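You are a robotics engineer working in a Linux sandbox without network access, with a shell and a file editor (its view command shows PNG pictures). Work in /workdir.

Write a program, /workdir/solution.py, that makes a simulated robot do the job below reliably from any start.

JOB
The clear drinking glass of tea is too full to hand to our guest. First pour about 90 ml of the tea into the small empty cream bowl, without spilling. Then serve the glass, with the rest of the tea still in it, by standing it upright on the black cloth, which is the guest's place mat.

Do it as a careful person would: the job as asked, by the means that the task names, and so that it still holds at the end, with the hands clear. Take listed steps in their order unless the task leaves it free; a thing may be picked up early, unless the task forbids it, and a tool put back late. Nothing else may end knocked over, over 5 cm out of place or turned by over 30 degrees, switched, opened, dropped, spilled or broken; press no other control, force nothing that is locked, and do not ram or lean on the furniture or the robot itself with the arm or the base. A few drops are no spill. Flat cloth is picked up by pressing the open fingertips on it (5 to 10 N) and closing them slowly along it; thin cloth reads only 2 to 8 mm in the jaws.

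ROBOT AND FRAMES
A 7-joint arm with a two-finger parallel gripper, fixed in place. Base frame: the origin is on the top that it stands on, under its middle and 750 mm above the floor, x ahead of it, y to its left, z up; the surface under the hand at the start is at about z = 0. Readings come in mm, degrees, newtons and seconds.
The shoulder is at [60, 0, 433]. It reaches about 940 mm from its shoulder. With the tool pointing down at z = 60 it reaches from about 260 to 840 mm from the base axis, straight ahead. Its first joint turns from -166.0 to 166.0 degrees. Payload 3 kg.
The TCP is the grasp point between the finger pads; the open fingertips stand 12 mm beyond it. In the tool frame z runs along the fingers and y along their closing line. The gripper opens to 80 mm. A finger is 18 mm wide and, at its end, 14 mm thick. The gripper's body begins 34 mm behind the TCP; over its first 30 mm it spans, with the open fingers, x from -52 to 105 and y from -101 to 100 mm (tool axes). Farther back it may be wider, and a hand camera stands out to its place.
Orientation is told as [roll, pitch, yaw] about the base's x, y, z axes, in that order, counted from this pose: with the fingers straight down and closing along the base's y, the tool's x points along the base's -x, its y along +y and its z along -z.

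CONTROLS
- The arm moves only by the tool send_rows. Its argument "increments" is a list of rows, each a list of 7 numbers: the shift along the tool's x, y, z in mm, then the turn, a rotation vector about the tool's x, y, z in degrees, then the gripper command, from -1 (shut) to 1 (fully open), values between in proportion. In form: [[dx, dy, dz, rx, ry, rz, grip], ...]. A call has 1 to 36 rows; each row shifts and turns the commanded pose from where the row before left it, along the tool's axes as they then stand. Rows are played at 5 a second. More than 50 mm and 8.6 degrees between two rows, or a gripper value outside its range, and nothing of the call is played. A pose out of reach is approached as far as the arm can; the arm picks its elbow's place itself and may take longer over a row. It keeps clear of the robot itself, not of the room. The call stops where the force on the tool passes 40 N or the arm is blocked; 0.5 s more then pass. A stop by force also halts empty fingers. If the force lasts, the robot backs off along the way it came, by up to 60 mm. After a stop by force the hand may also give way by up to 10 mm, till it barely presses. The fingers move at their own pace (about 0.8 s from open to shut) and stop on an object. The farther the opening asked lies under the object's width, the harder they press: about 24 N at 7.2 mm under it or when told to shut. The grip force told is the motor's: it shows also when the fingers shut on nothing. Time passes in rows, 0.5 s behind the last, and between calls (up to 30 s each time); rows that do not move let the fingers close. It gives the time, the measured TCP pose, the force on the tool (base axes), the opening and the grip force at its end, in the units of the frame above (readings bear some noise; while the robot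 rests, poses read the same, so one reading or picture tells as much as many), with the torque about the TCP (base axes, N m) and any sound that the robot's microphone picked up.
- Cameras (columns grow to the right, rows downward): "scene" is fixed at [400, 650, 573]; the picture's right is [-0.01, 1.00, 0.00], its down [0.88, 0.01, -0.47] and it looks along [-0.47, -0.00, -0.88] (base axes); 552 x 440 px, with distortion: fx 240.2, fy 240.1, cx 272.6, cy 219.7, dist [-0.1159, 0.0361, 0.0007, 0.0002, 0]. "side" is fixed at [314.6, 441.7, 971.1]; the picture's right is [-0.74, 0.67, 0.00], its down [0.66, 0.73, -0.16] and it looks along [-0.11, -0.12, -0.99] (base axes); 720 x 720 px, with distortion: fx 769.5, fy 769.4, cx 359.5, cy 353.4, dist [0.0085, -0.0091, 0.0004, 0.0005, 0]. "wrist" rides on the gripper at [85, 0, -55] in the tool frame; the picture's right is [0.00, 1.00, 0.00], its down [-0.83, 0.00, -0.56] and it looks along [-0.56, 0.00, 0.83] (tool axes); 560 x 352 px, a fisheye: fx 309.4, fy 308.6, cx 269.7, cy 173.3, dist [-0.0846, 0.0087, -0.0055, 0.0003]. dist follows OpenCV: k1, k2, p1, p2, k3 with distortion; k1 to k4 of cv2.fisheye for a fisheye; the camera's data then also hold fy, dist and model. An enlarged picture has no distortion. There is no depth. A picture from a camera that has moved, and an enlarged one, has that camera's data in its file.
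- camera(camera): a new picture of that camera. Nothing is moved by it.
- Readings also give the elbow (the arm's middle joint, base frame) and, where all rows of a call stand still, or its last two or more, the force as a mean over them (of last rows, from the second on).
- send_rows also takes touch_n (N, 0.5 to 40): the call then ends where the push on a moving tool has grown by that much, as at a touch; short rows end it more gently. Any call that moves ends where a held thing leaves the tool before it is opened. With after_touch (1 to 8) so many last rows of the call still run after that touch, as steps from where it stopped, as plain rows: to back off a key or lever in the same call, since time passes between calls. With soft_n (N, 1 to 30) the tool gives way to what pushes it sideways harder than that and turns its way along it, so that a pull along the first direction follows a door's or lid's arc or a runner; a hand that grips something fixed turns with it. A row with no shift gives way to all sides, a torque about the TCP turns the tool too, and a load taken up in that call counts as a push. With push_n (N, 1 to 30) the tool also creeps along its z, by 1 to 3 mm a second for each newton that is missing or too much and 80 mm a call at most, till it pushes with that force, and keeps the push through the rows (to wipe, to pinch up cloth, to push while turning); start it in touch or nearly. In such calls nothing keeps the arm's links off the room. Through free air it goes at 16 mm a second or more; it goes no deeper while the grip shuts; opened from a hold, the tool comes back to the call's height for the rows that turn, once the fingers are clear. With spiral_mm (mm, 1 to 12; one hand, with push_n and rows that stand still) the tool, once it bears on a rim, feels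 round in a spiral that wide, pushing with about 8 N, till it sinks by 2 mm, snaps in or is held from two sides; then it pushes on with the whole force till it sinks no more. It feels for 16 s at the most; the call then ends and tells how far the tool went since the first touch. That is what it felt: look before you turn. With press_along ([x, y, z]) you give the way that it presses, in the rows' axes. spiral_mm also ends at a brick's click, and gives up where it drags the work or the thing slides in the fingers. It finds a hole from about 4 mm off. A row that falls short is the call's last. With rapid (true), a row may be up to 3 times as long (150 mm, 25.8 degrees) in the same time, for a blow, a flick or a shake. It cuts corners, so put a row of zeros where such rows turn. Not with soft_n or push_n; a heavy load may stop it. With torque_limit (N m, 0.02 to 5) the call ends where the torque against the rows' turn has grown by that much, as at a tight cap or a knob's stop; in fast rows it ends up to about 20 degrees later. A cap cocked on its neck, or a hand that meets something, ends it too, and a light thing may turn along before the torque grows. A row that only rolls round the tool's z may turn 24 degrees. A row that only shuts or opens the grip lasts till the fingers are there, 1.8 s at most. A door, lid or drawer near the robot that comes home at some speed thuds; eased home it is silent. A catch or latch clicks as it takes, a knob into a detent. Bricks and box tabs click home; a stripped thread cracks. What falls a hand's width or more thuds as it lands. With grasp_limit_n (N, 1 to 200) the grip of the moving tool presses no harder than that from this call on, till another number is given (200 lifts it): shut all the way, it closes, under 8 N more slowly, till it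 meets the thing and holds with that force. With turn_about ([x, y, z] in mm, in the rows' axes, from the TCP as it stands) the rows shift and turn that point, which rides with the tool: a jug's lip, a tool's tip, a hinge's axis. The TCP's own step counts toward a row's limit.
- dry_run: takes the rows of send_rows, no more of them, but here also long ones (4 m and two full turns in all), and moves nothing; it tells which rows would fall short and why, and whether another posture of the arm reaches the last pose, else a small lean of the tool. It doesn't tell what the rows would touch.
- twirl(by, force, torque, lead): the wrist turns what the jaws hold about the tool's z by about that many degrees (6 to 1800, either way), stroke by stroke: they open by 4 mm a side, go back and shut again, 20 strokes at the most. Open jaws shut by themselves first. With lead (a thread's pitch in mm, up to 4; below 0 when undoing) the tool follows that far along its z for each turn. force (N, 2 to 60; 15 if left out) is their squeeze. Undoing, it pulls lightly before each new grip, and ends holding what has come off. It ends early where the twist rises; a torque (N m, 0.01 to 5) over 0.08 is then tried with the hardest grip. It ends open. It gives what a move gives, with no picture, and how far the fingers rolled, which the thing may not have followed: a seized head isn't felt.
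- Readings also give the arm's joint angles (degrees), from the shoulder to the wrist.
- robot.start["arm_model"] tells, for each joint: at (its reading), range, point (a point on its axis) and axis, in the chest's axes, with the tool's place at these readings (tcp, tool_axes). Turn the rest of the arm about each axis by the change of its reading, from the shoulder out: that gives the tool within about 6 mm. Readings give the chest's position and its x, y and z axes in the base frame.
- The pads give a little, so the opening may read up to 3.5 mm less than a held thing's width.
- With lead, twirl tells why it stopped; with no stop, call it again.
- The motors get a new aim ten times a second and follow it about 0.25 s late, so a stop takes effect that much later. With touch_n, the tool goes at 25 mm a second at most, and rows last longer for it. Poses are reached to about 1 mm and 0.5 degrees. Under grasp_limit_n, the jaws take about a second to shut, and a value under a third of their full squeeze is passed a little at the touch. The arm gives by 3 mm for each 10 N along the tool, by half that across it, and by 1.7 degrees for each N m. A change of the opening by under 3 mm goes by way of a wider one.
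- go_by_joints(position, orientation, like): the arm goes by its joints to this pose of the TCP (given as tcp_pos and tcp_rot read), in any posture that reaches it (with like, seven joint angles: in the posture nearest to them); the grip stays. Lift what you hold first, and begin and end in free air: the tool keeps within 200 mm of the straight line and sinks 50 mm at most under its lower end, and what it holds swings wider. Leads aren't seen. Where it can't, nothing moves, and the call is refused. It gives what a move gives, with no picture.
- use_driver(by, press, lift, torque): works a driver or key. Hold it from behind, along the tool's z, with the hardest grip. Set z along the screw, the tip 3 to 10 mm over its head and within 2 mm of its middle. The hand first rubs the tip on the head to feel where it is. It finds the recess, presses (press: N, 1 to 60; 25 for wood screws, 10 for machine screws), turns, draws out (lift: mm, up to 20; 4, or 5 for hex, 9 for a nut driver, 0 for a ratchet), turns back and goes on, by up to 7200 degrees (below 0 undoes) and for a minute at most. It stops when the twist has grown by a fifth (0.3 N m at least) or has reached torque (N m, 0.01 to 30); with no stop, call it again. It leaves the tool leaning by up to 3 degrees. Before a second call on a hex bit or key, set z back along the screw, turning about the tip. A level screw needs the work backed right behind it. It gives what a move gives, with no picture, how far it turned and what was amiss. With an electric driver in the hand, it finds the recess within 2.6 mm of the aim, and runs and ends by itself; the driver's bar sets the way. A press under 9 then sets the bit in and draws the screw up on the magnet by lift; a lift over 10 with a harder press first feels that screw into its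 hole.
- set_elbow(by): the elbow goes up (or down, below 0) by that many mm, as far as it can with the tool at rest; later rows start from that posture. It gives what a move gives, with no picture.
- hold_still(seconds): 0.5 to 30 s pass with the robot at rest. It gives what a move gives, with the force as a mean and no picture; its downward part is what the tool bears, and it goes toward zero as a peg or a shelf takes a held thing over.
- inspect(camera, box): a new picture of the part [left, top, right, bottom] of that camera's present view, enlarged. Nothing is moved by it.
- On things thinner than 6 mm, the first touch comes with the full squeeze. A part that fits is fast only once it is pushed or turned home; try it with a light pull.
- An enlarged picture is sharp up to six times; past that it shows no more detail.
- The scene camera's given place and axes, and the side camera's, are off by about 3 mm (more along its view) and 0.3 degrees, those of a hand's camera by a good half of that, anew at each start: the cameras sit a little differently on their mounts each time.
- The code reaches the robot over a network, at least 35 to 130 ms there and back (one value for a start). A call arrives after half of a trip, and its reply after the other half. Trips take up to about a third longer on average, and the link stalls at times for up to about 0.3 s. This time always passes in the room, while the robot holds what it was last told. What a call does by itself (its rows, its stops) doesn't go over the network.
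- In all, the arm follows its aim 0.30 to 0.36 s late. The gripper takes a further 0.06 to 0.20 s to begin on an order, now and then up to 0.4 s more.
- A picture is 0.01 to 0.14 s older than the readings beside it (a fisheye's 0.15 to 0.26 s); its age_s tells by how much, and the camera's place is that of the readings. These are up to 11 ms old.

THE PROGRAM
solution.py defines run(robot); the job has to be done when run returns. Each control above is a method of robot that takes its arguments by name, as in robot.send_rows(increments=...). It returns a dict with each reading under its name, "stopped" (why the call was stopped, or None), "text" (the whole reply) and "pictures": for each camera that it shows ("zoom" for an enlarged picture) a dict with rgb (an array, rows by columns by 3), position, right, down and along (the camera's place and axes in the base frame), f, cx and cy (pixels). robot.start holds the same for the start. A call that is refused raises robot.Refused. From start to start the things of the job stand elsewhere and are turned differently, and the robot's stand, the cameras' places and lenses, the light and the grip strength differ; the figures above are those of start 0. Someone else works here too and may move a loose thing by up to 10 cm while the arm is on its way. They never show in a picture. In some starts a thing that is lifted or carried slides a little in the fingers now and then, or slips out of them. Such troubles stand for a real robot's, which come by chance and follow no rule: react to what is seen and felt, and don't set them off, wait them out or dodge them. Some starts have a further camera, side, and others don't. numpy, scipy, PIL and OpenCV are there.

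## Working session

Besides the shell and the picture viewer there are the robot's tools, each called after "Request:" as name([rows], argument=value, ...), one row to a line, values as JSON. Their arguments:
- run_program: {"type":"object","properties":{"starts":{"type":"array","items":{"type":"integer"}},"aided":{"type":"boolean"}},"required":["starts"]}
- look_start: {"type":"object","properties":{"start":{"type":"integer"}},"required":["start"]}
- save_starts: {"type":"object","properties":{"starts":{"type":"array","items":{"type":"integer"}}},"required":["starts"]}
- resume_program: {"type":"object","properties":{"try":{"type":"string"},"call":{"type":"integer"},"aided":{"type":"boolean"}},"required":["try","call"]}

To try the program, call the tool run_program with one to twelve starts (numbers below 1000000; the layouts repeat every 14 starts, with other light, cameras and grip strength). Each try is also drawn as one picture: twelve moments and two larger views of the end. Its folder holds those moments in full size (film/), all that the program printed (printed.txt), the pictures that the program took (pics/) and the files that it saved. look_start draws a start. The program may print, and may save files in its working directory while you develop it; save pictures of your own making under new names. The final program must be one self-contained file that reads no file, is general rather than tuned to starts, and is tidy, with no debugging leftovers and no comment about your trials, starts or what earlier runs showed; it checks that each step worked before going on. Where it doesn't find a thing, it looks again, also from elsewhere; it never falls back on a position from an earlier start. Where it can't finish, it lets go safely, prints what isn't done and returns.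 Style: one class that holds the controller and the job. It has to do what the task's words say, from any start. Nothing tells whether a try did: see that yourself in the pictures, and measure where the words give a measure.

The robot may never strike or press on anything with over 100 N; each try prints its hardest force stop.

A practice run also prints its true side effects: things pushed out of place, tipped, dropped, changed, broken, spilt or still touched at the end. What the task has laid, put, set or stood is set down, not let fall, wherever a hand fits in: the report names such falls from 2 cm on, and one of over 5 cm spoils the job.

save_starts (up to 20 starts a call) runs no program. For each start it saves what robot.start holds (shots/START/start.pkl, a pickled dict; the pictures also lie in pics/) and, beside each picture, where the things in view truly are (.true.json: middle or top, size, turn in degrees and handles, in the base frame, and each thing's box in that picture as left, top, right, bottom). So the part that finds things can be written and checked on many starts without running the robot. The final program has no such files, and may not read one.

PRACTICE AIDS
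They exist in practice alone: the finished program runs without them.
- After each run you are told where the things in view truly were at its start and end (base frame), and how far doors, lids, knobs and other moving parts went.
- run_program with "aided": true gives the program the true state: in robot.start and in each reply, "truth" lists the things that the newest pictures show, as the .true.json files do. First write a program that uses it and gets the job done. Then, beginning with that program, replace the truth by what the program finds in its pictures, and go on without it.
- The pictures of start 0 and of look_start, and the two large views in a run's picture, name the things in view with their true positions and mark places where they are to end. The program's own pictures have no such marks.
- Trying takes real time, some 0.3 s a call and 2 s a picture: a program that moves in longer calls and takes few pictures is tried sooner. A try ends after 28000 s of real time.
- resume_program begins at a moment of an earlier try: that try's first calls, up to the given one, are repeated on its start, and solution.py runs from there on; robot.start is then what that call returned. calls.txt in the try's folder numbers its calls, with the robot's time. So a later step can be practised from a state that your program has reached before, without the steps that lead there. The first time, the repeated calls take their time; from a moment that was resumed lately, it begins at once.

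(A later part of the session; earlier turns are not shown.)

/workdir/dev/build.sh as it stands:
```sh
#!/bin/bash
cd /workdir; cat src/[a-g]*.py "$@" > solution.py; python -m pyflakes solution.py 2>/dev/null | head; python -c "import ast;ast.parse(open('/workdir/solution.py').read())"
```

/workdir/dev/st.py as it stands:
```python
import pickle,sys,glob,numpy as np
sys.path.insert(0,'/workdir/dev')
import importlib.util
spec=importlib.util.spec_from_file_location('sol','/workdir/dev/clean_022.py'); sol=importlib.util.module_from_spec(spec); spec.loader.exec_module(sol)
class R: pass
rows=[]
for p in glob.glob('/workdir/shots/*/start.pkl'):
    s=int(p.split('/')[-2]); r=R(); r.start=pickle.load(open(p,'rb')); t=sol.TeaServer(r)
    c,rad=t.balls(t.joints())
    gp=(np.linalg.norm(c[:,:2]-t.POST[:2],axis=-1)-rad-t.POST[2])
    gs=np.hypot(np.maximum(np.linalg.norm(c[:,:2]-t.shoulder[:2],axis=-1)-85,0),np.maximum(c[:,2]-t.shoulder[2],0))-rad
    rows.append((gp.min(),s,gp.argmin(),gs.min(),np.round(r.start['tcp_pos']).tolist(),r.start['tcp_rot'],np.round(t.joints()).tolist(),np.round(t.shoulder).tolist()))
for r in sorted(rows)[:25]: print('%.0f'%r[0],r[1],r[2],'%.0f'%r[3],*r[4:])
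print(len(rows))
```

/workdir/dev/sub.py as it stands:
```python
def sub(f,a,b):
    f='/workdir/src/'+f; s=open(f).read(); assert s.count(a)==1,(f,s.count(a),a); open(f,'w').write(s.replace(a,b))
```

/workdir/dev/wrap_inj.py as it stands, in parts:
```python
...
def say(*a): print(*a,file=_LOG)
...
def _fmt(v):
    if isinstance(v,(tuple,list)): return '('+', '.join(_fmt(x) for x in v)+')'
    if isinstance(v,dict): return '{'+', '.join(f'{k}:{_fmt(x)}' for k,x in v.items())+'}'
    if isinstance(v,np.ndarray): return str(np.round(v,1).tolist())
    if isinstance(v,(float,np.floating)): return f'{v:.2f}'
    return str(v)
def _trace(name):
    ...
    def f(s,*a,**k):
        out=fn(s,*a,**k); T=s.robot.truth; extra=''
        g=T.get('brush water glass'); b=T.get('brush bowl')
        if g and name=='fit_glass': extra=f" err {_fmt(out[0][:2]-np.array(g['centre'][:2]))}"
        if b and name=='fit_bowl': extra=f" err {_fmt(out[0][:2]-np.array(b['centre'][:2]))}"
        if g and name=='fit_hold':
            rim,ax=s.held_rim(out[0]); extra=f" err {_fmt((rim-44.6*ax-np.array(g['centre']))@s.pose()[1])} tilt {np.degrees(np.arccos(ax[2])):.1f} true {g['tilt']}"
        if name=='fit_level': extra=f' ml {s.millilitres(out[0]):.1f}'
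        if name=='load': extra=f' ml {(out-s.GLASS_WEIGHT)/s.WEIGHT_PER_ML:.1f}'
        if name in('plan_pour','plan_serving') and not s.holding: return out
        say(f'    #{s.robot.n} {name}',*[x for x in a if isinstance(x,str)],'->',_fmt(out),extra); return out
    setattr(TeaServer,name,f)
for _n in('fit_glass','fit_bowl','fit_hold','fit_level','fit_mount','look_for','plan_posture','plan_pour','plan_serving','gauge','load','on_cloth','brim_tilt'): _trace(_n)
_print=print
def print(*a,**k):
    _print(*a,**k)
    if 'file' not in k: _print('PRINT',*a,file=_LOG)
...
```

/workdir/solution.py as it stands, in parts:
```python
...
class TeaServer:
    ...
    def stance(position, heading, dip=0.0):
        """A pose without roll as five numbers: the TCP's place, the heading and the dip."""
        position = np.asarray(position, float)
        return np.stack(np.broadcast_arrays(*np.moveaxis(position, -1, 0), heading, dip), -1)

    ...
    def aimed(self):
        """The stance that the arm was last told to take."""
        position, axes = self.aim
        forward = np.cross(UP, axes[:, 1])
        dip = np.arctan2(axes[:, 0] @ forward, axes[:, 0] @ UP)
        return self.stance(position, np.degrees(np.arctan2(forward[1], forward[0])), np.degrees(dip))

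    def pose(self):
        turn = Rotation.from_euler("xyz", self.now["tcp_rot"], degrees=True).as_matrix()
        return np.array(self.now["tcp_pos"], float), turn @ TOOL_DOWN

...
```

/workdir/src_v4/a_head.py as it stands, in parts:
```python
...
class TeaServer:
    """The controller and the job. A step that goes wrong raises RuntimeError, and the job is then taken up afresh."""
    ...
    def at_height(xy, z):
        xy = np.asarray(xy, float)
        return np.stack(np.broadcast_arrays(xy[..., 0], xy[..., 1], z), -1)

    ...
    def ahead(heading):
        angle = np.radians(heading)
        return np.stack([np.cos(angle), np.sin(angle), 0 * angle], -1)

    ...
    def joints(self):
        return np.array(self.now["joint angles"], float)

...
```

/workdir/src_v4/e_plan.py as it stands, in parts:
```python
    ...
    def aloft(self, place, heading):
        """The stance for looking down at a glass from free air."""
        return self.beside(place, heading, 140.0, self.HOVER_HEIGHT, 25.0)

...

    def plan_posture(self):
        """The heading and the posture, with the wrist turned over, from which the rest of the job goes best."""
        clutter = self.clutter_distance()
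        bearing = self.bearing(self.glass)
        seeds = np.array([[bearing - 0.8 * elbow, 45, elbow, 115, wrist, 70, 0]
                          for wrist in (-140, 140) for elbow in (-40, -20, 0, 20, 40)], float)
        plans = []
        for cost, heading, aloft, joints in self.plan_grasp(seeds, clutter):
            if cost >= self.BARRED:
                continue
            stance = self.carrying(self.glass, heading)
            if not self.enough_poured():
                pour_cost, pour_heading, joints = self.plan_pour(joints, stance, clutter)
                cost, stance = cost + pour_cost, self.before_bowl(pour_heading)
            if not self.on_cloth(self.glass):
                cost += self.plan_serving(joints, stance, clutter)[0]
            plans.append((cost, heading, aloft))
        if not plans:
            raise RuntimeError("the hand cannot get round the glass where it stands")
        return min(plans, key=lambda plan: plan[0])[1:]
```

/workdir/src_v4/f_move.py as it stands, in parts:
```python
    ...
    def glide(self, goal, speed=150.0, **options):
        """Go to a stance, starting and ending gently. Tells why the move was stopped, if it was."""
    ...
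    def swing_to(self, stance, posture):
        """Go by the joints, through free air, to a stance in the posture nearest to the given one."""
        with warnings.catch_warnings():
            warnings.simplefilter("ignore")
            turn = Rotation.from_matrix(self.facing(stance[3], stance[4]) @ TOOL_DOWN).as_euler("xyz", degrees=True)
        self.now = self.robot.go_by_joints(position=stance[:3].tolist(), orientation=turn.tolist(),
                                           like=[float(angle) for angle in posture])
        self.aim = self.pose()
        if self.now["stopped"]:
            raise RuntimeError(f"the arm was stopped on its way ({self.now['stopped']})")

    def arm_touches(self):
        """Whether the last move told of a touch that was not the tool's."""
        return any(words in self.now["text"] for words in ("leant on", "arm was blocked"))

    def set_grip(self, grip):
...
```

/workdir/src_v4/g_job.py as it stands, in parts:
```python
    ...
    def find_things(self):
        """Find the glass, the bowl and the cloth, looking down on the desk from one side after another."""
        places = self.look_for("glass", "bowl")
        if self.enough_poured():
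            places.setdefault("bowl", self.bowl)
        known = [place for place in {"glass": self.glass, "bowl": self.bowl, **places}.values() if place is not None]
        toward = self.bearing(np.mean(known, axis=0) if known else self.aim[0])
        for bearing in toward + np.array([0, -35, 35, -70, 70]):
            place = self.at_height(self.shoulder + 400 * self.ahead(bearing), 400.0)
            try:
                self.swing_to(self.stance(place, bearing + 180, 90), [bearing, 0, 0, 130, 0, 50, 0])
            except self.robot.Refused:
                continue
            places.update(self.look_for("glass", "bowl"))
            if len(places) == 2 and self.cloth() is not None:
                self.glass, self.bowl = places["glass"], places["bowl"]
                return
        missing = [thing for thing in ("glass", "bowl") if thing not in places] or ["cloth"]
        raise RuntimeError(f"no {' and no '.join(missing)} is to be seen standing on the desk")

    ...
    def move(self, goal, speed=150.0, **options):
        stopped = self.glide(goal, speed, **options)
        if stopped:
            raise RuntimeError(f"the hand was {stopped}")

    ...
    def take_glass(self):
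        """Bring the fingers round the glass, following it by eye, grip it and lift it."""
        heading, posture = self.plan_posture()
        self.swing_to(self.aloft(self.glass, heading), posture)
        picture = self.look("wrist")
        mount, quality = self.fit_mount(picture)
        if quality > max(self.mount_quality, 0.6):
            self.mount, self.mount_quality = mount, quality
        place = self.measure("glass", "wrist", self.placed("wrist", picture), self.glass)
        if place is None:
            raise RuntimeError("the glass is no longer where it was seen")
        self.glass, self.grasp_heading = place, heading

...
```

```bash
cd /workdir && cp -r src src_v5_pre && python - <<'E'
import sys; sys.path.insert(0,'dev')
from sub import sub
sub('src/f_move.py','''        """Go by the joints, through free air, to a stance in the posture nearest to the given one."""
''','''        """Go by the joints to a stance in the posture nearest to the given one. Tells whether there was a way."""
''')
sub('src/f_move.py','''        self.now = self.robot.go_by_joints(position=stance[:3].tolist(), orientation=turn.tolist(),
                                           like=[float(angle) for angle in posture])
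        self.aim = self.pose()
        if self.now["stopped"]:
            raise RuntimeError(f"the arm was stopped on its way ({self.now['stopped']})")
''','''        try:
            self.now = self.robot.go_by_joints(position=stance[:3].tolist(), orientation=turn.tolist(),
                                               like=[float(angle) for angle in posture])
        except self.robot.Refused:
            return False
        self.aim = self.pose()
        if self.now["stopped"]:
            raise RuntimeError(f"the arm was stopped on its way ({self.now['stopped']})")
        return True
''')
sub('src/g_job.py','''            try:
                self.swing_to(self.stance(place, bearing + 180, 90), [bearing, 0, 0, 130, 0, 50, 0])
            except self.robot.Refused:
                continue
''','''            stance, posture = self.stance(place, bearing + 180, 90), [bearing, 0, 0, 130, 0, 50, 0]
            if not self.swing_to(stance, posture):
                if np.linalg.norm(place[:2] - self.POST[:2]) < 250:
                    continue
                # The joints find no way out of a cramped posture, so the hand goes there unturned first.
                self.move(self.stance(place, *self.aimed()[3:]))
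                self.swing_to(stance, posture)
''')
sub('src/g_job.py','''        heading, posture = self.plan_posture()
        self.swing_to(self.aloft(self.glass, heading), posture)
''','''        for _, heading, posture in self.plan_postures():
            if self.swing_to(self.aloft(self.glass, heading), posture):
                break
        else:
            raise RuntimeError("the hand cannot get round the glass where it stands")
''')
sub('src/e_plan.py','''    def plan_posture(self):
        """The heading and the posture, with the wrist turned over, from which the rest of the job goes best."""
''','''    def plan_postures(self):
        """Ways to take the glass with the wrist turned over, the best for the job first: cost, heading and posture."""
''')
sub('src/e_plan.py','''        if not plans:
            raise RuntimeError("the hand cannot get round the glass where it stands")
        return min(plans, key=lambda plan: plan[0])[1:]
''','''        return sorted(plans, key=lambda plan: plan[0])
''')
E
sed -i "s/'plan_posture',/'plan_postures',/" dev/wrap.py dev/wrap_inj.py
python - <<'E'
s=open('/workdir/dev/wrap.py').read()
s=s.replace("        if name in('plan_pour','plan_serving') and not s.holding: return out","        if name=='plan_postures': say(f'    #{s.robot.n} {name}',[(round(float(p[0]),1),round(float(p[1]))) for p in out],_fmt(out[0][2]) if out else ''); return out\n        if name in('plan_pour','plan_serving') and not s.holding: return out")
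open('/workdir/dev/wrap.py','w').write(s)
E
dev/build.sh dev/wrap.py; awk 'length>120' src/*.py; grep -n "TRIES" solution.py
```

```text
21:    PORTION, SHORTFALL, TRIES = 90.0, 10.0, 12
1119:        for _ in range(self.TRIES):Traceback (most recent call last):
  File "<stdin>", line 3, in <module>
  File "/workdir/dev/sub.py", line 2, in sub
    f='/workdir/src/'+f; s=open(f).read(); assert s.count(a)==1,(f,s.count(a),a); open(f,'w').write(s.replace(a,b))
                           ~~~~^^^
FileNotFoundError: [Errno 2] No such file or directory: '/workdir/src/src/f_move.py'
```

Request:
save_starts(starts=[2000,2001,2002,2003,2004,2005,2006,2007,2008,2009,2010,2011,2012,2013,2014,2015,2016,2017,2018,2019])

```text
shots/2000: start.pkl, pics/000_scene.true.json, pics/000_wrist.true.json, pics/000_side.true.json
shots/2001: start.pkl, pics/000_scene.true.json, pics/000_wrist.true.json, pics/000_side.true.json
shots/2002: start.pkl, pics/000_scene.true.json, pics/000_wrist.true.json, pics/000_side.true.json
shots/2003: start.pkl, pics/000_scene.true.json, pics/000_wrist.true.json, pics/000_side.true.json
shots/2004: start.pkl, pics/000_scene.true.json, pics/000_wrist.true.json, pics/000_side.true.json
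shots/2005: start.pkl, pics/000_scene.true.json, pics/000_wrist.true.json, pics/000_side.true.json
shots/2006: start.pkl, pics/000_scene.true.json, pics/000_wrist.true.json, pics/000_side.true.json
shots/2007: start.pkl, pics/000_scene.true.json, pics/000_wrist.true.json, pics/000_side.true.json
shots/2008: start.pkl, pics/000_scene.true.json, pics/000_wrist.true.json, pics/000_side.true.json
shots/2009: start.pkl, pics/000_scene.true.json, pics/000_wrist.true.json, pics/000_side.true.json
shots/2010: start.pkl, pics/000_scene.true.json, pics/000_wrist.true.json, pics/000_side.true.json
shots/2011: start.pkl, pics/000_scene.true.json, pics/000_wrist.true.json, pics/000_side.true.json
shots/2012: start.pkl, pics/000_scene.true.json, pics/000_wrist.true.json, pics/000_side.true.json
shots/2013: start.pkl, pics/000_scene.true.json, pics/000_wrist.true.json, pics/000_side.true.json
shots/2014: start.pkl, pics/000_scene.true.json, pics/000_wrist.true.json, pics/000_side.true.json
shots/2015: start.pkl, pics/000_scene.true.json, pics/000_wrist.true.json, pics/000_side.true.json
shots/2016: start.pkl, pics/000_scene.true.json, pics/000_wrist.true.json, pics/000_side.true.json
shots/2017: start.pkl, pics/000_scene.true.json, pics/000_wrist.true.json, pics/000_side.true.json
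shots/2018: start.pkl, pics/000_scene.true.json, pics/000_wrist.true.json, pics/000_side.true.json
shots/2019: start.pkl, pics/000_scene.true.json, pics/000_wrist.true.json, pics/000_side.true.json
```

```bash
cd /workdir && python - <<'E'
import sys; sys.path.insert(0,'dev')
from sub import sub
sub('f_move.py','''        """Go by the joints, through free air, to a stance in the posture nearest to the given one."""
''','''        """Go by the joints to a stance in the posture nearest to the given one. Tells whether there was a way."""
''')
sub('f_move.py','''        self.now = self.robot.go_by_joints(position=stance[:3].tolist(), orientation=turn.tolist(),
                                           like=[float(angle) for angle in posture])
        self.aim = self.pose()
        if self.now["stopped"]:
            raise RuntimeError(f"the arm was stopped on its way ({self.now['stopped']})")
''','''        try:
            self.now = self.robot.go_by_joints(position=stance[:3].tolist(), orientation=turn.tolist(),
                                               like=[float(angle) for angle in posture])
        except self.robot.Refused:
            return False
        self.aim = self.pose()
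        if self.now["stopped"]:
            raise RuntimeError(f"the arm was stopped on its way ({self.now['stopped']})")
        return True
''')
sub('g_job.py','''            try:
                self.swing_to(self.stance(place, bearing + 180, 90), [bearing, 0, 0, 130, 0, 50, 0])
            except self.robot.Refused:
                continue
''','''            stance, posture = self.stance(place, bearing + 180, 90), [bearing, 0, 0, 130, 0, 50, 0]
            if not self.swing_to(stance, posture):
                if np.linalg.norm(place[:2] - self.POST[:2]) < 250:
                    continue
                # The joints find no way out of a cramped posture, so the hand goes there unturned first.
                self.move(self.stance(place, *self.aimed()[3:]))
                self.swing_to(stance, posture)
''')
sub('g_job.py','''        heading, posture = self.plan_posture()
        self.swing_to(self.aloft(self.glass, heading), posture)
''','''        for _, heading, posture in self.plan_postures():
            if self.swing_to(self.aloft(self.glass, heading), posture):
                break
        else:
            raise RuntimeError("the hand cannot get round the glass where it stands")
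''')
sub('e_plan.py','''    def plan_posture(self):
        """The heading and the posture, with the wrist turned over, from which the rest of the job goes best."""
''','''    def plan_postures(self):
        """Ways to take the glass with the wrist turned over, the best for the job first: cost, heading and posture."""
''')
sub('e_plan.py','''        if not plans:
            raise RuntimeError("the hand cannot get round the glass where it stands")
        return min(plans, key=lambda plan: plan[0])[1:]
''','''        return sorted(plans, key=lambda plan: plan[0])
''')
E
dev/build.sh dev/wrap.py; awk 'length>120' src/*.py; grep -n "plan_postures" solution.py; python dev/st.py | head -14
```

```text
760:    def plan_postures(self):
959:        for _, heading, posture in self.plan_postures():
1193:        if name=='plan_postures': say(f'    #{s.robot.n} {name}',[(round(float(p[0]),1),round(float(p[1]))) for p in out],_fmt(out[0][2]) if out else ''); return out
1197:for _n in('fit_glass','fit_bowl','fit_hold','fit_level','fit_mount','look_for','plan_postures','plan_pour','plan_serving','gauge','load','on_cloth','brim_tilt'): _trace(_n)
-45 1407 8 109 [-89.0, 324.0, 277.0] [0.0, 0.0, 0.0] [48.0, -49.0, 75.0, 158.0, 60.0, 57.0, 73.0] [60.0, -0.0, 433.0]
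-24 25 6 218 [-143.0, 405.0, 290.0] [0.0, 0.0, 0.0] [106.0, -3.0, 10.0, 146.0, 1.0, 37.0, 116.0] [60.0, 0.0, 433.0]
-22 2014 6 191 [-70.0, 369.0, 352.0] [0.0, 0.0, 0.0] [94.0, -22.0, 16.0, 153.0, 8.0, 48.0, 103.0] [60.0, 0.0, 433.0]
-22 38 6 202 [-70.0, 409.0, 325.0] [0.0, 0.0, 0.0] [63.0, -15.0, 45.0, 148.0, 16.0, 44.0, 96.0] [60.0, 0.0, 433.0]
-18 32 6 168 [-46.0, 394.0, 286.0] [0.0, 0.0, 0.0] [52.0, -15.0, 55.0, 153.0, 21.0, 38.0, 90.0] [60.0, -0.0, 433.0]
-17 5 6 197 [-54.0, 407.0, 328.0] [0.0, 0.0, 0.0] [64.0, -17.0, 43.0, 149.0, 16.0, 44.0, 94.0] [60.0, 0.0, 433.0]
-14 48 6 193 [-54.0, 407.0, 315.0] [0.0, 0.0, 0.0] [62.0, -15.0, 45.0, 150.0, 16.0, 42.0, 94.0] [60.0, 0.0, 433.0]
-3 2000 6 213 [-26.0, 425.0, 354.0] [0.0, 0.0, 0.0] [52.0, -20.0, 49.0, 145.0, 20.0, 50.0, 86.0] [60.0, -0.0, 433.0]
-1 23 6 254 [-174.0, 452.0, 339.0] [0.1, 0.1, 0.1] [114.0, 0.0, 3.0, 133.0, 0.0, 47.0, 117.0] [60.0, -0.0, 433.0]
-1 2018 1 234 [-89.0, 535.0, 286.0] [0.0, 0.0, 0.0] [129.0, 14.0, -24.0, 125.0, 8.0, 42.0, 100.0] [60.0, 0.0, 433.0]
1 7 6 237 [-133.0, 440.0, 312.0] [0.1, 0.1, 0.1] [101.0, -1.0, 12.0, 140.0, 0.0, 42.0, 113.0] [60.0, -0.0, 433.0]
2 50 6 243 [-95.0, 453.0, 347.0] [0.2, 0.0, 0.0] [50.0, -10.0, 59.0, 138.0, 12.0, 48.0, 100.0] [60.0, -0.0, 433.0]
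4 9 2 240 [-184.0, 489.0, 299.0] [0.0, 0.0, 0.0] [130.0, 10.0, -13.0, 127.0, 3.0, 43.0, 114.0] [60.0, 0.0, 433.0]
14 49 6 252 [-111.0, 472.0, 372.0] [0.0, 0.0, 0.0] [51.0, -7.0, 58.0, 132.0, 7.0, 52.0, 104.0] [60.0, 0.0, 433.0]
```

Request:
save_starts(starts=[2023,2025,2027,2037,2039,2041,2051,2053,2055,2065,2067,2069,2079,2081,2083,2093,2095,2097,2107,2121])

```text
shots/2023: start.pkl, pics/000_scene.true.json, pics/000_wrist.true.json, pics/000_side.true.json
shots/2025: start.pkl, pics/000_scene.true.json, pics/000_wrist.true.json, pics/000_side.true.json
shots/2027: start.pkl, pics/000_scene.true.json, pics/000_wrist.true.json, pics/000_side.true.json
shots/2037: start.pkl, pics/000_scene.true.json, pics/000_wrist.true.json, pics/000_side.true.json
shots/2039: start.pkl, pics/000_scene.true.json, pics/000_wrist.true.json, pics/000_side.true.json
shots/2041: start.pkl, pics/000_scene.true.json, pics/000_wrist.true.json, pics/000_side.true.json
shots/2051: start.pkl, pics/000_scene.true.json, pics/000_wrist.true.json, pics/000_side.true.json
shots/2053: start.pkl, pics/000_scene.true.json, pics/000_wrist.true.json, pics/000_side.true.json
shots/2055: start.pkl, pics/000_scene.true.json, pics/000_wrist.true.json, pics/000_side.true.json
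shots/2065: start.pkl, pics/000_scene.true.json, pics/000_wrist.true.json, pics/000_side.true.json
shots/2067: start.pkl, pics/000_scene.true.json, pics/000_wrist.true.json, pics/000_side.true.json
shots/2069: start.pkl, pics/000_scene.true.json, pics/000_wrist.true.json, pics/000_side.true.json
shots/2079: start.pkl, pics/000_scene.true.json, pics/000_wrist.true.json, pics/000_side.true.json
shots/2081: start.pkl, pics/000_scene.true.json, pics/000_wrist.true.json, pics/000_side.true.json
shots/2083: start.pkl, pics/000_scene.true.json, pics/000_wrist.true.json, pics/000_side.true.json
shots/2093: start.pkl, pics/000_scene.true.json, pics/000_wrist.true.json, pics/000_side.true.json
shots/2095: start.pkl, pics/000_scene.true.json, pics/000_wrist.true.json, pics/000_side.true.json
shots/2097: start.pkl, pics/000_scene.true.json, pics/000_wrist.true.json, pics/000_side.true.json
shots/2107: start.pkl, pics/000_scene.true.json, pics/000_wrist.true.json, pics/000_side.true.json
shots/2121: start.pkl, pics/000_scene.true.json, pics/000_wrist.true.json, pics/000_side.true.json
```

```bash
cd /workdir && python dev/st.py | head -14; python dev/st.py | tail -1
```

```text
-45 1407 8 109 [-89.0, 324.0, 277.0] [0.0, 0.0, 0.0] [48.0, -49.0, 75.0, 158.0, 60.0, 57.0, 73.0] [60.0, -0.0, 433.0]
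-24 25 6 218 [-143.0, 405.0, 290.0] [0.0, 0.0, 0.0] [106.0, -3.0, 10.0, 146.0, 1.0, 37.0, 116.0] [60.0, 0.0, 433.0]
-22 2014 6 191 [-70.0, 369.0, 352.0] [0.0, 0.0, 0.0] [94.0, -22.0, 16.0, 153.0, 8.0, 48.0, 103.0] [60.0, 0.0, 433.0]
-22 38 6 202 [-70.0, 409.0, 325.0] [0.0, 0.0, 0.0] [63.0, -15.0, 45.0, 148.0, 16.0, 44.0, 96.0] [60.0, 0.0, 433.0]
-20 2051 6 213 [-36.0, 410.0, 369.0] [0.0, 0.0, 0.0] [61.0, -23.0, 42.0, 146.0, 19.0, 52.0, 89.0] [60.0, -0.0, 433.0]
-18 32 6 168 [-46.0, 394.0, 286.0] [0.0, 0.0, 0.0] [52.0, -15.0, 55.0, 153.0, 21.0, 38.0, 90.0] [60.0, -0.0, 433.0]
-17 5 6 197 [-54.0, 407.0, 328.0] [0.0, 0.0, 0.0] [64.0, -17.0, 43.0, 149.0, 16.0, 44.0, 94.0] [60.0, 0.0, 433.0]
-14 48 6 193 [-54.0, 407.0, 315.0] [0.0, 0.0, 0.0] [62.0, -15.0, 45.0, 150.0, 16.0, 42.0, 94.0] [60.0, 0.0, 433.0]
-3 2000 6 213 [-26.0, 425.0, 354.0] [0.0, 0.0, 0.0] [52.0, -20.0, 49.0, 145.0, 20.0, 50.0, 86.0] [60.0, -0.0, 433.0]
-2 2083 6 254 [-158.0, 458.0, 364.0] [0.0, 0.0, 0.0] [56.0, -4.0, 59.0, 132.0, 4.0, 51.0, 112.0] [60.0, -0.0, 433.0]
-1 23 6 254 [-174.0, 452.0, 339.0] [0.1, 0.1, 0.1] [114.0, 0.0, 3.0, 133.0, 0.0, 47.0, 117.0] [60.0, -0.0, 433.0]
-1 2018 1 234 [-89.0, 535.0, 286.0] [0.0, 0.0, 0.0] [129.0, 14.0, -24.0, 125.0, 8.0, 42.0, 100.0] [60.0, 0.0, 433.0]
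1 7 6 237 [-133.0, 440.0, 312.0] [0.1, 0.1, 0.1] [101.0, -1.0, 12.0, 140.0, 0.0, 42.0, 113.0] [60.0, -0.0, 433.0]
2 50 6 243 [-95.0, 453.0, 347.0] [0.2, 0.0, 0.0] [50.0, -10.0, 59.0, 138.0, 12.0, 48.0, 100.0] [60.0, -0.0, 433.0]
101
```

Request:
run_program(starts=[1407,2014,2051], aided=false)

```text
start 1407: the program ran to its end; ended at 305 s after 276 calls; force stops 0; side effects: none; picture: runs/027_start1407/film.png
truly, at the start (base frame, mm): brush water glass middle [306.0, 675.0, 46.0], turned 47.0 degrees; brush bowl middle [306.0, 399.0, 23.0], turned -139.0 degrees; work cloth middle [86.0, 535.0, 1.0]; rosy sticker pack middle [-161.0, 388.0, 39.0], turned 0.0 degrees; landscape sticker pack middle [-168.0, 386.0, 38.0], turned 0.0 degrees; pebble sticker pack middle [-162.0, 370.0, 33.0], turned 0.0 degrees; checked sticker pack middle [-174.0, 330.0, 27.0], turned 0.0 degrees; bunny sticker pack middle [-188.0, 353.0, 34.0], turned 0.0 degrees; posy sticker pack middle [-187.0, 334.0, 28.0], turned 0.0 degrees; star sticker book middle [-179.0, 336.0, 25.0], turned 0.0 degrees; thank-you sticker pack middle [-203.0, 372.0, 38.0], turned 0.0 degrees; rosebud sticker pack middle [-190.0, 326.0, 27.0], turned 0.0 degrees; sprig sticker pack middle [-194.0, 330.0, 26.0], turned 0.0 degrees; tulip sticker pack middle [-194.0, 324.0, 26.0], turned 0.0 degrees; bunny sticker book middle [-179.0, 392.0, 29.0], turned 0.0 degrees; flower sticker pack middle [-209.0, 369.0, 36.0], turned 0.0 degrees
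truly, at the end (base frame, mm): brush water glass middle [306.0, 675.0, 46.0], turned 47.0 degrees; brush bowl middle [306.0, 399.0, 23.0], turned -139.0 degrees; work cloth middle [86.0, 535.0, 1.0]; rosy sticker pack middle [-161.0, 388.0, 39.0], turned 0.0 degrees; landscape sticker pack middle [-168.0, 386.0, 38.0], turned 0.0 degrees; pebble sticker pack middle [-162.0, 370.0, 33.0], turned 0.0 degrees; bunny sticker pack middle [-188.0, 353.0, 34.0], turned 0.0 degrees; checked sticker pack middle [-174.0, 330.0, 27.0], turned 0.0 degrees; bunny sticker book middle [-179.0, 392.0, 29.0], turned 0.0 degrees; star sticker book middle [-179.0, 336.0, 25.0], turned 0.0 degrees; vine sticker pack middle [-189.0, 406.0, 35.0], turned 0.0 degrees; thank-you sticker pack middle [-203.0, 372.0, 38.0], turned 0.0 degrees; posy sticker pack middle [-187.0, 334.0, 28.0], turned 0.0 degrees; rosebud sticker pack middle [-190.0, 326.0, 27.0], turned 0.0 degrees; dot sticker pack middle [-202.0, 406.0, 37.0], turned 0.0 degrees; ink sticker pack middle [-208.0, 372.0, 36.0], turned 0.0 degrees
Setback: the hand cannot get round the glass where it stands.
Setback: the hand cannot get round the glass where it stands.
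Setback: the hand cannot get round the glass where it stands.
Setback: the hand cannot get round the glass where it stands.
Setback: the hand cannot get round the glass where it stands.
Setback: the hand cannot get round the glass where it stands.
Setback: the hand cannot get round the glass where it stands.
Setback: the hand cannot get round the glass where it stands.
Setback: the hand cannot get round the glass where it stands.
Setback: the hand cannot get round the glass where it stands.
Setback: the hand cannot get round the glass where it stands.
Setback: the hand cannot get round the glass where it stands.
Not done: about 0 of 90 ml are poured; the glass is not served.

start 2014: the program ran to its end; ended at 135 s after 60 calls; force stops 0; side effects: none; picture: runs/027_start2014/film.png
truly, at the start (base frame, mm): brush water glass middle [318.0, 827.0, 46.0], turned -71.0 degrees; brush bowl middle [374.0, 373.0, 23.0], turned 164.0 degrees; work cloth middle [51.0, 500.0, 1.0]; rosy sticker pack middle [-196.0, 353.0, 39.0], turned 0.0 degrees; wash washi tape middle [-250.0, 446.0, 73.0], turned -123.0 degrees; landscape sticker pack middle [-203.0, 351.0, 38.0], turned 0.0 degrees; blossom washi tape middle [-270.0, 450.0, 83.0], turned 53.0 degrees; pebble sticker pack middle [-198.0, 335.0, 33.0], turned 0.0 degrees; narrow dotted washi tape middle [-241.0, 454.0, 63.0], turned 76.0 degrees; glitter washi tape middle [-261.0, 431.0, 69.0], turned -23.0 degrees; vine sticker pack middle [-224.0, 370.0, 35.0], turned 0.0 degrees; pen case lid middle [-81.0, 500.0, 22.0], turned to -0.0 degrees (shut 0.0, open 115.0); dot sticker pack middle [-238.0, 371.0, 37.0], turned 0.0 degrees; bunny sticker pack middle [-224.0, 318.0, 34.0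], turned 0.0 degrees; thank-you sticker pack middle [-239.0, 337.0, 38.0], turned 0.0 degrees; dot sticker pack middle [-241.0, 366.0, 34.0], turned 0.0 degrees
truly, at the end (base frame, mm): brush water glass middle [42.0, 458.0, 47.0], turned -12.0 degrees; brush bowl middle [374.0, 373.0, 23.0], turned 164.0 degrees; work cloth middle [51.0, 499.0, 1.0]; pen case lid middle [-81.0, 500.0, 22.0], turned to -0.0 degrees (shut 0.0, open 115.0); pen case middle [-81.0, 500.0, 7.0], turned 45.0 degrees; rosy sticker pack middle [-196.0, 353.0, 39.0], turned 0.0 degrees; pebble sticker pack middle [-198.0, 335.0, 33.0], turned 0.0 degrees; landscape sticker pack middle [-203.0, 351.0, 38.0], turned 0.0 degrees; eraser middle [-148.0, 543.0, 7.0], turned 63.0 degrees; memo flag pack middle [-189.0, 435.0, 1.0], turned -26.0 degrees; checked sticker pack middle [-210.0, 294.0, 27.0], turned 0.0 degrees; mini glue bottle middle [-173.0, 503.0, 11.0], turned -21.0 degrees; vine sticker pack middle [-224.0, 370.0, 35.0], turned 0.0 degrees
truly, parts that move: pen case lid turns from 0 (shut) to 115 (open) degrees: -0 at the start, -0 to -0 on the way, -0 at the end; resin lamp switch slides from 0 (shut) to 12 (open) mm: 0 at the start, 0 to 0 on the way, 0 at the end; resin lamp drawer slides from 0 (shut) to 105 (open) mm: 0 at the start, 0 to 0 on the way, 0 at the end
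Done: about 90 ml are in the bowl, and the glass stands on the cloth.

start 2051: the program ran to its end; ended at 259 s after 131 calls; force stops 0; side effects: brush water glass was let fall 4 cm into its place; picture: runs/027_start2051/film.png
truly, at the start (base frame, mm): brush water glass middle [306.0, 675.0, 46.0], turned 47.0 degrees; brush bowl middle [306.0, 399.0, 23.0], turned -139.0 degrees; work cloth middle [86.0, 535.0, 1.0]; wash washi tape middle [-215.0, 481.0, 73.0], turned -123.0 degrees; rosy sticker pack middle [-161.0, 388.0, 39.0], turned 0.0 degrees; blossom washi tape middle [-234.0, 485.0, 83.0], turned 53.0 degrees; landscape sticker pack middle [-168.0, 386.0, 38.0], turned 0.0 degrees; narrow dotted washi tape middle [-205.0, 490.0, 63.0], turned 76.0 degrees; glitter washi tape middle [-226.0, 466.0, 69.0], turned -23.0 degrees; pebble sticker pack middle [-162.0, 370.0, 33.0], turned 0.0 degrees; vine sticker pack middle [-189.0, 406.0, 35.0], turned 0.0 degrees; bunny sticker book middle [-179.0, 392.0, 29.0], turned 0.0 degrees; pen case lid middle [-46.0, 535.0, 22.0], turned to -0.0 degrees (shut 0.0, open 115.0); dot sticker pack middle [-202.0, 406.0, 37.0], turned 0.0 degrees; bunny sticker pack middle [-188.0, 353.0, 34.0], turned 0.0 degrees; bear sticker book middle [-179.0, 371.0, 27.0], turned 0.0 degrees
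truly, at the end (base frame, mm): brush water glass middle [241.0, 579.0, 47.0], turned 22.0 degrees; brush bowl middle [306.0, 399.0, 23.0], turned -139.0 degrees; work cloth middle [86.0, 535.0, 1.0]; pen case lid middle [-46.0, 535.0, 22.0], turned to -0.0 degrees (shut 0.0, open 115.0); pen case middle [-46.0, 535.0, 7.0], turned 45.0 degrees; eraser middle [-113.0, 579.0, 7.0], turned 63.0 degrees; mini glue bottle middle [-138.0, 538.0, 11.0], turned -21.0 degrees; rosy sticker pack middle [-161.0, 388.0, 39.0], turned 0.0 degrees; mini memo pad middle [-130.0, 594.0, 6.0], turned 63.0 degrees; landscape sticker pack middle [-168.0, 386.0, 38.0], turned 0.0 degrees; memo flag pack middle [-154.0, 471.0, 1.0], turned -26.0 degrees; memo block middle [-153.0, 518.0, 3.0], turned -29.0 degrees; pebble sticker pack middle [-162.0, 370.0, 33.0], turned 0.0 degrees; narrow dotted washi tape middle [-205.0, 490.0, 63.0], turned 76.0 degrees; wide cloud washi tape middle [-194.0, 601.0, 79.0], turned 63.0 degrees; wash washi tape middle [-215.0, 481.0, 73.0], turned -123.0 degrees
truly, parts that move: pen case lid turns from 0 (shut) to 115 (open) degrees: -0 at the start, -0 to -0 on the way, -0 at the end; resin lamp drawer slides from 0 (shut) to 105 (open) mm: 0 at the start, 0 to 0 on the way, 0 at the end; resin lamp switch slides from 0 (shut) to 12 (open) mm: 0 at the start, 0 to 0 on the way, 0 at the end
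Setback: the hand was stopped in row 12: the held thing left the tool; the commanded pose is now the measured one.
Setback: the glass has slid too far in the fingers.
Done: about 89 ml are in the bowl, and the glass stands on the cloth.
```

```bash
cd /workdir; head -40 runs/027_start1407/log.txt | cut -c1-260; echo; cat runs/027_start2051/log.txt | cut -c1-230 | head -120
```

```text
    #4 fit_glass -> ([305.7, 677.3, 90.8], 0.71) 
    #5 fit_bowl -> ([305.2, 401.6], 1.00) 
    #5 look_for glass bowl -> {glass:[305.7, 677.3], bowl:[305.2, 401.6]} 
   REFUSED go_by_joints it found no way there; nothing moved
[7 21s] send_18 t6.2  [-36.8, 352.5, 301.2] q [29, -78, 77, 154, 73, 85, 55] F [-0.6, 0.1, 0.2] w 79.9 0.0 ["out of reach, approached as far as the arm can: row 6 (row 6: the arm would meet the robot's body; short by 23.0 mm and 0.0 degrees)"]
   REFUSED go_by_joints it found no way there; nothing moved
    #12 fit_glass -> ([305.7, 677.3, 90.8], 0.71) 
    #13 fit_bowl -> ([305.2, 401.6], 1.00) 
    #13 look_for glass bowl -> {glass:[305.7, 677.3], bowl:[305.2, 401.6]} 
    #13 on_cloth -> False 
    #13 on_cloth -> False 
    #13 on_cloth -> False 
    #13 on_cloth -> False 
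    #13 on_cloth -> False 
    #13 on_cloth -> False 
    #13 on_cloth -> False 
    #13 on_cloth -> False 
    #13 on_cloth -> False 
    #13 on_cloth -> False 
    #13 plan_postures [(1.7, 40), (1.7, 45), (1.8, 35), (2.0, 115), (2.4, 115), (2.6, 115), (2.7, 115), (4.8, 50), (5.1, 115), (6.6, 55)] [58.4, 22.0, 26.4, 129.6, -121.2, 52.7, -34.5]
   REFUSED go_by_joints it found no way there; nothing moved
   REFUSED go_by_joints it found no way there; nothing moved
   REFUSED go_by_joints it found no way there; nothing moved
   REFUSED go_by_joints it found no way there; nothing moved
   REFUSED go_by_joints it found no way there; nothing moved
   REFUSED go_by_joints it found no way there; nothing moved
   REFUSED go_by_joints it found no way there; nothing moved
   REFUSED go_by_joints it found no way there; nothing moved
   REFUSED go_by_joints it found no way there; nothing moved
   REFUSED go_by_joints it found no way there; nothing moved
PRINT Setback: the hand cannot get round the glass where it stands.
    #27 fit_glass -> ([305.8, 677.3, 90.7], 0.72) 
    #28 fit_bowl -> ([305.2, 401.6], 1.00) 
    #28 look_for glass bowl -> {glass:[305.8, 677.3], bowl:[305.2, 401.6]} 
   REFUSED go_by_joints it found no way there; nothing moved
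[30 116s] send_2 t32.3  [-36.8, 352.5, 301.1] q [29, -78, 77, 154, 73, 85, 55] F [-0.15, -0.05, 0.01] w 79.9 0.1 
   REFUSED go_by_joints it found no way there; nothing moved
    #35 fit_glass -> ([305.8, 677.3, 90.7], 0.72) 
    #36 fit_bowl -> ([305.2, 401.6], 1.00) 
    #36 look_for glass bowl -> {glass:[305.8, 677.3], bowl:[305.2, 401.6]} 

    #4 fit_glass -> ([303.8, 677.0, 92.1], 0.58) 
    #5 fit_bowl -> ([303.4, 397.9], 0.95) 
    #5 look_for glass bowl -> {glass:[303.8, 677.0], bowl:[303.4, 397.9]} 
[6 17s] go_by t5.7  [225.1, 363.9, 400.2] q [64, -24, 2, 148, 1, 56, -1] F [0.1, -0.1, 0.2] w 79.7 0.0 
    #10 fit_glass -> ([303.8, 677.0, 92.1], 0.58) 
    #11 fit_bowl -> ([304.8, 394.8], 0.98) 
    #11 look_for glass bowl -> {glass:[303.8, 677.0], bowl:[304.8, 394.8]} 
    #11 on_cloth -> False 
    #11 on_cloth -> False 
    #11 on_cloth -> False 
    #11 on_cloth -> False 
    #11 on_cloth -> False 
    #11 on_cloth -> False 
    #11 on_cloth -> False 
    #11 on_cloth -> False 
    #11 on_cloth -> False 
    #11 on_cloth -> False 
    #11 plan_postures [(1.7, 45), (1.7, 40), (1.8, 35), (2.0, 110), (2.5, 110), (2.5, 110), (5.1, 55), (5.2, 50), (5.3, 110), (5.7, 110)] [76.8, 18.4, 5.0, 131.1, -127.6, 43.8, -27.6]
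[12 67s] go_by t29.6  [205.3, 577.5, 259.8] q [75, 18, 7, 131, -128, 44, -28] F [-0.4, 0.0, -1.2] w 79.7 0.0 
    #13 fit_mount -> ([84.1, 2.2, -53.9], 0.94) 
    #14 fit_glass -> ([305.9, 675.0, 91.1], 0.75) 
[15 75s] send_8 t32.7  [266.5, 636.3, 139.6] q [74, 45, 5, 113, -142, 60, -16] F [0.6, 0.8, 0.2] w 79.7 0.0 
    #16 fit_glass -> ([305.7, 675.0, 91.4], 0.65) 
[17 84s] send_18 t38.0  [266.1, 635.8, 45.9] q [75, 59, 5, 104, -144, 64, -13] F [-0.1, 0.2, -0.3] w 79.7 0.1 
    #18 fit_glass -> ([306.3, 675.2, 91.9], 0.47) 
[19 92s] send_8 t40.6  [284.5, 653.9, 46.9] q [74, 61, 4, 99, -145, 61, -14] F [-0.5, 0.3, -0.5] w 79.7 0.0 
    #20 fit_glass -> ([305.7, 674.5, 92.0], 0.69) 
[21 100s] send_7 t43.0  [299.3, 669.9, 46.3] q [73, 63, 4, 95, -145, 58, -16] F [-1.2, 0.3, -1.4] w 79.7 0.1 
[22 103s] send_1 t44.8  [299.8, 670.1, 46.3] q [73, 63, 4, 95, -145, 58, -16] F [-0.62, -0.48, 0.09] w 74.1 24.9 
    #23 fit_hold -> ([46.1, -0.2, -1.4, -14.1], 0.91) 
[24 116s] send_11 t49.2  [299.0, 667.3, 115.6] q [73, 52, 4, 103, -144, 56, -17] F [1.1, -0.5, -4.3] w 74.1 25.0 
    #25 fit_hold -> ([46.1, -0.3, -1.4, -14.0], 0.98) 
[26 142s] hold_ t61.3  [299.0, 667.2, 115.6] q [73, 52, 4, 103, -144, 56, -17] F [0.04, -0.06, -4.46] w 74.1 25.2 
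    #26 load -> 4.46  ml 186.5
    #27 fit_hold -> ([46.2, -0.3, -1.3, -13.7], 0.98) 
    #27 fit_level -> (62.79, 0.83)  ml 190.7
    #27 gauge -> 190.69 
    #27 brim_tilt -> 39.19 
    #27 plan_pour -> (0.41, -11.80, [80.5, 46.8, 19.3, 121.5, -75.1, 93.3, -9.2]) 
[28 165s] send_13 t66.2 stopped in row 12: the held thing left the tool; the command [196.1, 496.3, 119.2] q [80, 46, 15, 120, -93, 86, -15] F [-0.4, -0.3, -0.4] w 0.0 18.7 
PRINT Setback: the hand was stopped in row 12: the held thing left the tool; the commanded pose is now the measured one.
[29 178s] send_1 t67.8  [197.0, 496.9, 118.0] q [80, 46, 15, 120, -93, 86, -15] F [-0.2, 0.4, -0.1] w 79.8 0.1 
[30 181s] send_2 t69.0  [190.4, 497.1, 118.5] q [80, 46, 16, 120, -93, 86, -15] F [-0.6, 0.1, 0.1] w 79.8 0.0 
[31 184s] send_9 t71.5  [146.9, 492.6, 118.1] q [83, 47, 18, 120, -89, 89, -14] F [-1.1, -0.7, -0.5] w 79.8 0.0 
[32 188s] send_9 t74.1  [56.8, 483.5, 259.4] q [80, 23, 31, 129, -72, 85, -28] F [0.5, 0.2, 0.0] w 79.8 0.0 
    #36 fit_glass -> ([215.8, 511.5, 90.4], 0.07) 
    #37 fit_glass -> ([206.1, 520.3, 90.5], 0.08) 
    #38 fit_glass -> ([194.4, 523.9, 91.7], 0.12) 
    #39 fit_glass -> ([239.7, 585.5, 91.7], 0.44) 
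    #40 fit_bowl -> ([304.4, 400.3], 0.98) 
    #40 look_for glass bowl -> {glass:[239.7, 585.5], bowl:[304.4, 400.3]} 
[41 219s] go_by t81.2  [218.3, 367.0, 400.2] q [65, -24, 2, 148, 1, 56, -1] F [0.0, -0.4, 0.4] w 79.8 0.1 
    #45 fit_glass -> ([225.0, 509.1, 90.3], 0.07) 
    #46 fit_glass -> ([206.4, 520.1, 90.7], 0.08) 
    #47 fit_glass -> ([195.1, 472.0, 90.9], 0.08) 
    #48 fit_glass -> ([239.8, 585.5, 91.6], 0.45) 
    #49 fit_bowl -> ([304.4, 400.3], 0.98) 
    #49 look_for glass bowl -> {glass:[239.8, 585.5], bowl:[304.4, 400.3]} 
    #49 on_cloth -> False 
    #49 on_cloth -> False 
    #49 on_cloth -> False 
    #49 on_cloth -> False 
    #49 on_cloth -> False 
    #49 plan_postures [(2.0, 48), (2.7, 43), (3.5, 38), (8.8, 48), (35.3, -2)] [81.7, 6.0, 7.1, 150.0, -127.4, 48.8, -21.5]
[50 264s] go_by t97.6  [145.9, 481.5, 260.0] q [75, 6, 14, 150, -128, 49, -22] F [0.2, -0.6, -0.6] w 79.8 0.0 
    #51 fit_mount -> ([84.1, 2.1, -53.8], 0.84) 
    #52 fit_glass -> ([240.6, 583.4, 91.7], 0.71) 
[53 272s] send_8 t100.7  [203.7, 543.1, 139.4] q [78, 37, 6, 134, -142, 71, -9] F [-0.3, -0.2, 0.0] w 79.8 0.1 
    #54 fit_glass -> ([240.3, 583.6, 93.0], 0.61) 
[55 280s] send_18 t106.0  [204.4, 542.6, 46.9] q [80, 53, 5, 124, -144, 76, -5] F [0.0, 0.1, 0.3] w 79.8 0.1 
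    #56 fit_glass -> ([240.6, 583.2, 93.2], 0.57) 
[57 301s] send_8 t108.6  [221.3, 560.7, 47.2] q [79, 54, 4, 121, -145, 73, -6] F [-0.2, -0.4, 0.8] w 79.8 0.0 
    #58 fit_glass -> ([240.6, 582.7, 93.6], 0.64) 
[59 321s] send_7 t110.9  [235.6, 577.4, 46.8] q [78, 54, 3, 117, -146, 71, -7] F [-0.8, -0.8, 0.8] w 79.8 0.1 
[60 330s] send_1 t113.0  [236.0, 577.8, 46.9] q [78, 54, 3, 117, -146, 71, -7] F [-0.69, -0.12, 0.03] w 74.0 25.1 
    #61 fit_hold -> ([46.6, 0.1, -1.7, -13.8], 0.91) 
[62 358s] send_11 t118.0  [235.3, 575.9, 114.8] q [78, 43, 3, 125, -145, 68, -9] F [-0.2, -0.1, -4.6] w 77.8 24.7 
    #63 fit_hold -> ([-6.1, -0.0, 13.0, -14.1], 0.79) 
PRINT Setback: the glass has slid too far in the fingers.
[64 367s] send_2 t120.5  [233.9, 574.5, 121.2] q [78, 42, 4, 126, -145, 67, -9] F [0.1, -0.5, -4.6] w 77.8 24.9 
    #65 fit_hold -> ([-6.1, 0.1, 13.0, -14.2], 0.79) 
[66 387s] send_26 t125.4 stopped in row 16: the force on the tool changed by as much  [234.5, 573.8, 100.9] q [78, 45, 4, 124, -145, 68, -8] F [0.1, 0.0, -2.7] w 77.8 24.9 
    #67 fit_hold -> ([-6.0, 0.0, 13.2, -14.0], 0.78) 
[68 397s] send_1 t128.5  [234.6, 573.9, 101.0] q [78, 45, 4, 124, -145, 68, -8] F [-0.1, 0.0, -0.7] w 80.0 0.0 
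[69 400s] send_7 t130.6  [230.2, 570.5, 66.6] q [78, 51, 4, 121, -146, 71, -7] F [0.6, -0.7, -0.1] w 80.0 0.1 
[70 403s] send_9 t133.2  [200.3, 536.4, 66.7] q [80, 49, 5, 128, -143, 75, -6] F [0.4, 0.3, 0.1] w 80.0 0.2 
[71 406s] send_11 t136.2  [140.3, 469.2, 259.8] q [78, 5, 12, 152, -127, 50, -21] F [0.2, 0.7, 0.6] w 80.0 0.0 
    #75 fit_glass -> ([239.7, 582.9, 91.7], 0.45) 
    #76 fit_bowl -> ([304.5, 400.3], 0.99) 
    #76 look_for glass bowl -> {glass:[239.7, 582.9], bowl:[304.5, 400.3]} 
[77 422s] go_by t143.5  [218.1, 367.1, 400.4] q [66, -24, 1, 148, 1, 56, 0] F [0.0, 0.1, -0.7] w 80.0 0.0 
    #81 fit_glass -> ([239.7, 582.9, 91.7], 0.46) 
    #82 fit_bowl -> ([304.4, 400.4], 0.98) 
    #82 look_for glass bowl -> {glass:[239.7, 582.9], bowl:[304.4, 400.4]} 
    #82 on_cloth -> False 
    #82 on_cloth -> False 
    #82 on_cloth -> False 
    #82 on_cloth -> False 
    #82 on_cloth -> False 
    #82 plan_postures [(2.0, 43), (2.7, 43), (3.5, 38), (8.0, 48), (35.4, -2)] [82.5, 7.6, 9.3, 148.1, -118.4, 51.8, -24.4]
[83 459s] go_by t159.1  [136.5, 487.9, 259.6] q [76, 8, 16, 148, -119, 53, -25] F [0.3, -0.7, 0.0] w 80.0 0.0 
    #84 fit_mount -> ([84.0, 2.1, -53.9], 0.87) 
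    #85 fit_glass -> ([240.1, 581.0, 91.7], 0.72) 
[86 468s] send_8 t162.3  [201.4, 543.6, 140.1] q [80, 37, 7, 132, -134, 71, -11] F [0.5, 0.2, -0.1] w 80.0 0.1 
    #87 fit_glass -> ([240.8, 580.3, 92.9], 0.59) 
[88 478s] send_18 t167.7  [201.6, 542.8, 47.5] q [81, 53, 6, 123, -137, 76, -7] F [0.4, -0.3, -0.7] w 80.0 0.1 
    #89 fit_glass -> ([240.7, 580.5, 93.1], 0.56) 
[90 484s] send_8 t170.3  [219.2, 559.6, 47.3] q [79, 54, 6, 120, -138, 74, -8] F [-0.4, 0.4, -0.6] w 80.0 0.1 
    #91 fit_glass -> ([240.4, 580.2, 93.3], 0.62) 
[92 489s] send_7 t172.6  [236.4, 575.5, 47.6] q [78, 55, 5, 116, -139, 71, -9] F [-0.5, -0.6, 0.6] w 80.0 0.1 
[93 493s] send_1 t174.4  [236.2, 575.6, 47.7] q [78, 55, 5, 116, -139, 71, -9] F [-0.6, 0.01, 0.15] w 75.0 24.9 
    #94 fit_hold -> ([46.1, 0.0, -1.7, -14.2], 0.92) 
[95 506s] send_11 t178.8  [233.5, 572.8, 114.9] q [78, 44, 5, 124, -138, 68, -12] F [-0.1, 0.6, -4.5] w 75.0 24.8 
    #96 fit_hold -> ([46.0, -0.0, -1.8, -14.5], 0.92) 
[97 531s] hold_ t190.9  [233.5, 572.9, 114.9] q [78, 44, 5, 124, -138, 68, -12] F [-0.01, -0.01, -4.46] w 75.0 24.3 
    #97 load -> 4.46  ml 186.5
    #98 fit_hold -> ([46.0, -0.0, -1.8, -14.4], 0.92) 
    #98 fit_level -> (62.88, 0.81)  ml 191.0
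    #98 gauge -> 191.04 
    #98 brim_tilt -> 39.10 
```

```bash
cd /workdir && grep -l "out of reach" runs/*/log.txt | head -20; grep -h "out of reach" runs/*/log.txt | cut -c1-300 | head -12
cat > dev/exp_cramp.py <<'E'


def run(robot):
    t=TeaServer(robot)
    def show(tag):
        extra=[l for l in t.now['text'].split('\n') if l and l.split(':')[0] not in('t','tcp_pos','tcp_rot','wrist_force','moment','width','grip_force','joint angles','elbow','chest position','chest axes','mean force',"joints allow a turn about the tool's z of")]
        print(tag,t.now['tcp_pos'],np.round(t.joints()).tolist(),np.round(t.now['elbow']).tolist(),extra)
    show('start')
    b=t.bearing(t.aim[0])
    for r in (440,520):
        goal=t.stance(t.at_height(t.shoulder+r*t.ahead(b),max(t.aim[0][2],350.0)),*t.aimed()[3:])
        t.glide(goal); show(f'out{r}')
        print('aim',t.aim[0].round(1).tolist())
        if r==520:
            for bearing in (65,30,100):
                place=t.at_height(t.shoulder+400*t.ahead(bearing),400.0)
                ok=t.swing_to(t.stance(place,bearing+180,90),[bearing,0,0,130,0,50,0]); show(f'swing{bearing} {ok}')
                if ok: break
    # a row beyond reach, then a small step back
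    b=t.bearing(t.aim[0])
    t.glide(t.stance(t.at_height(t.shoulder+1100*t.ahead(b),400.0),*t.aimed()[3:])); show('far'); print(t.now['stopped'])
    t.now=robot.send_rows(increments=[[0,0,0,0,0,0,1]]); show('zero')
    t.now=robot.send_rows(increments=[[20,0,0,0,0,0,1]]); show('back20')
    t.now=robot.send_rows(increments=[[20,0,0,0,0,0,1]]); show('back20')
E
dev/build.sh dev/exp_cramp.py
```

```text
runs/027_start1407/log.txt
[7 21s] send_18 t6.2  [-36.8, 352.5, 301.2] q [29, -78, 77, 154, 73, 85, 55] F [-0.6, 0.1, 0.2] w 79.9 0.0 ["out of reach, approached as far as the arm can: row 6 (row 6: the arm would meet the robot's body; short by 23.0 mm and 0.0 degrees)"]
```

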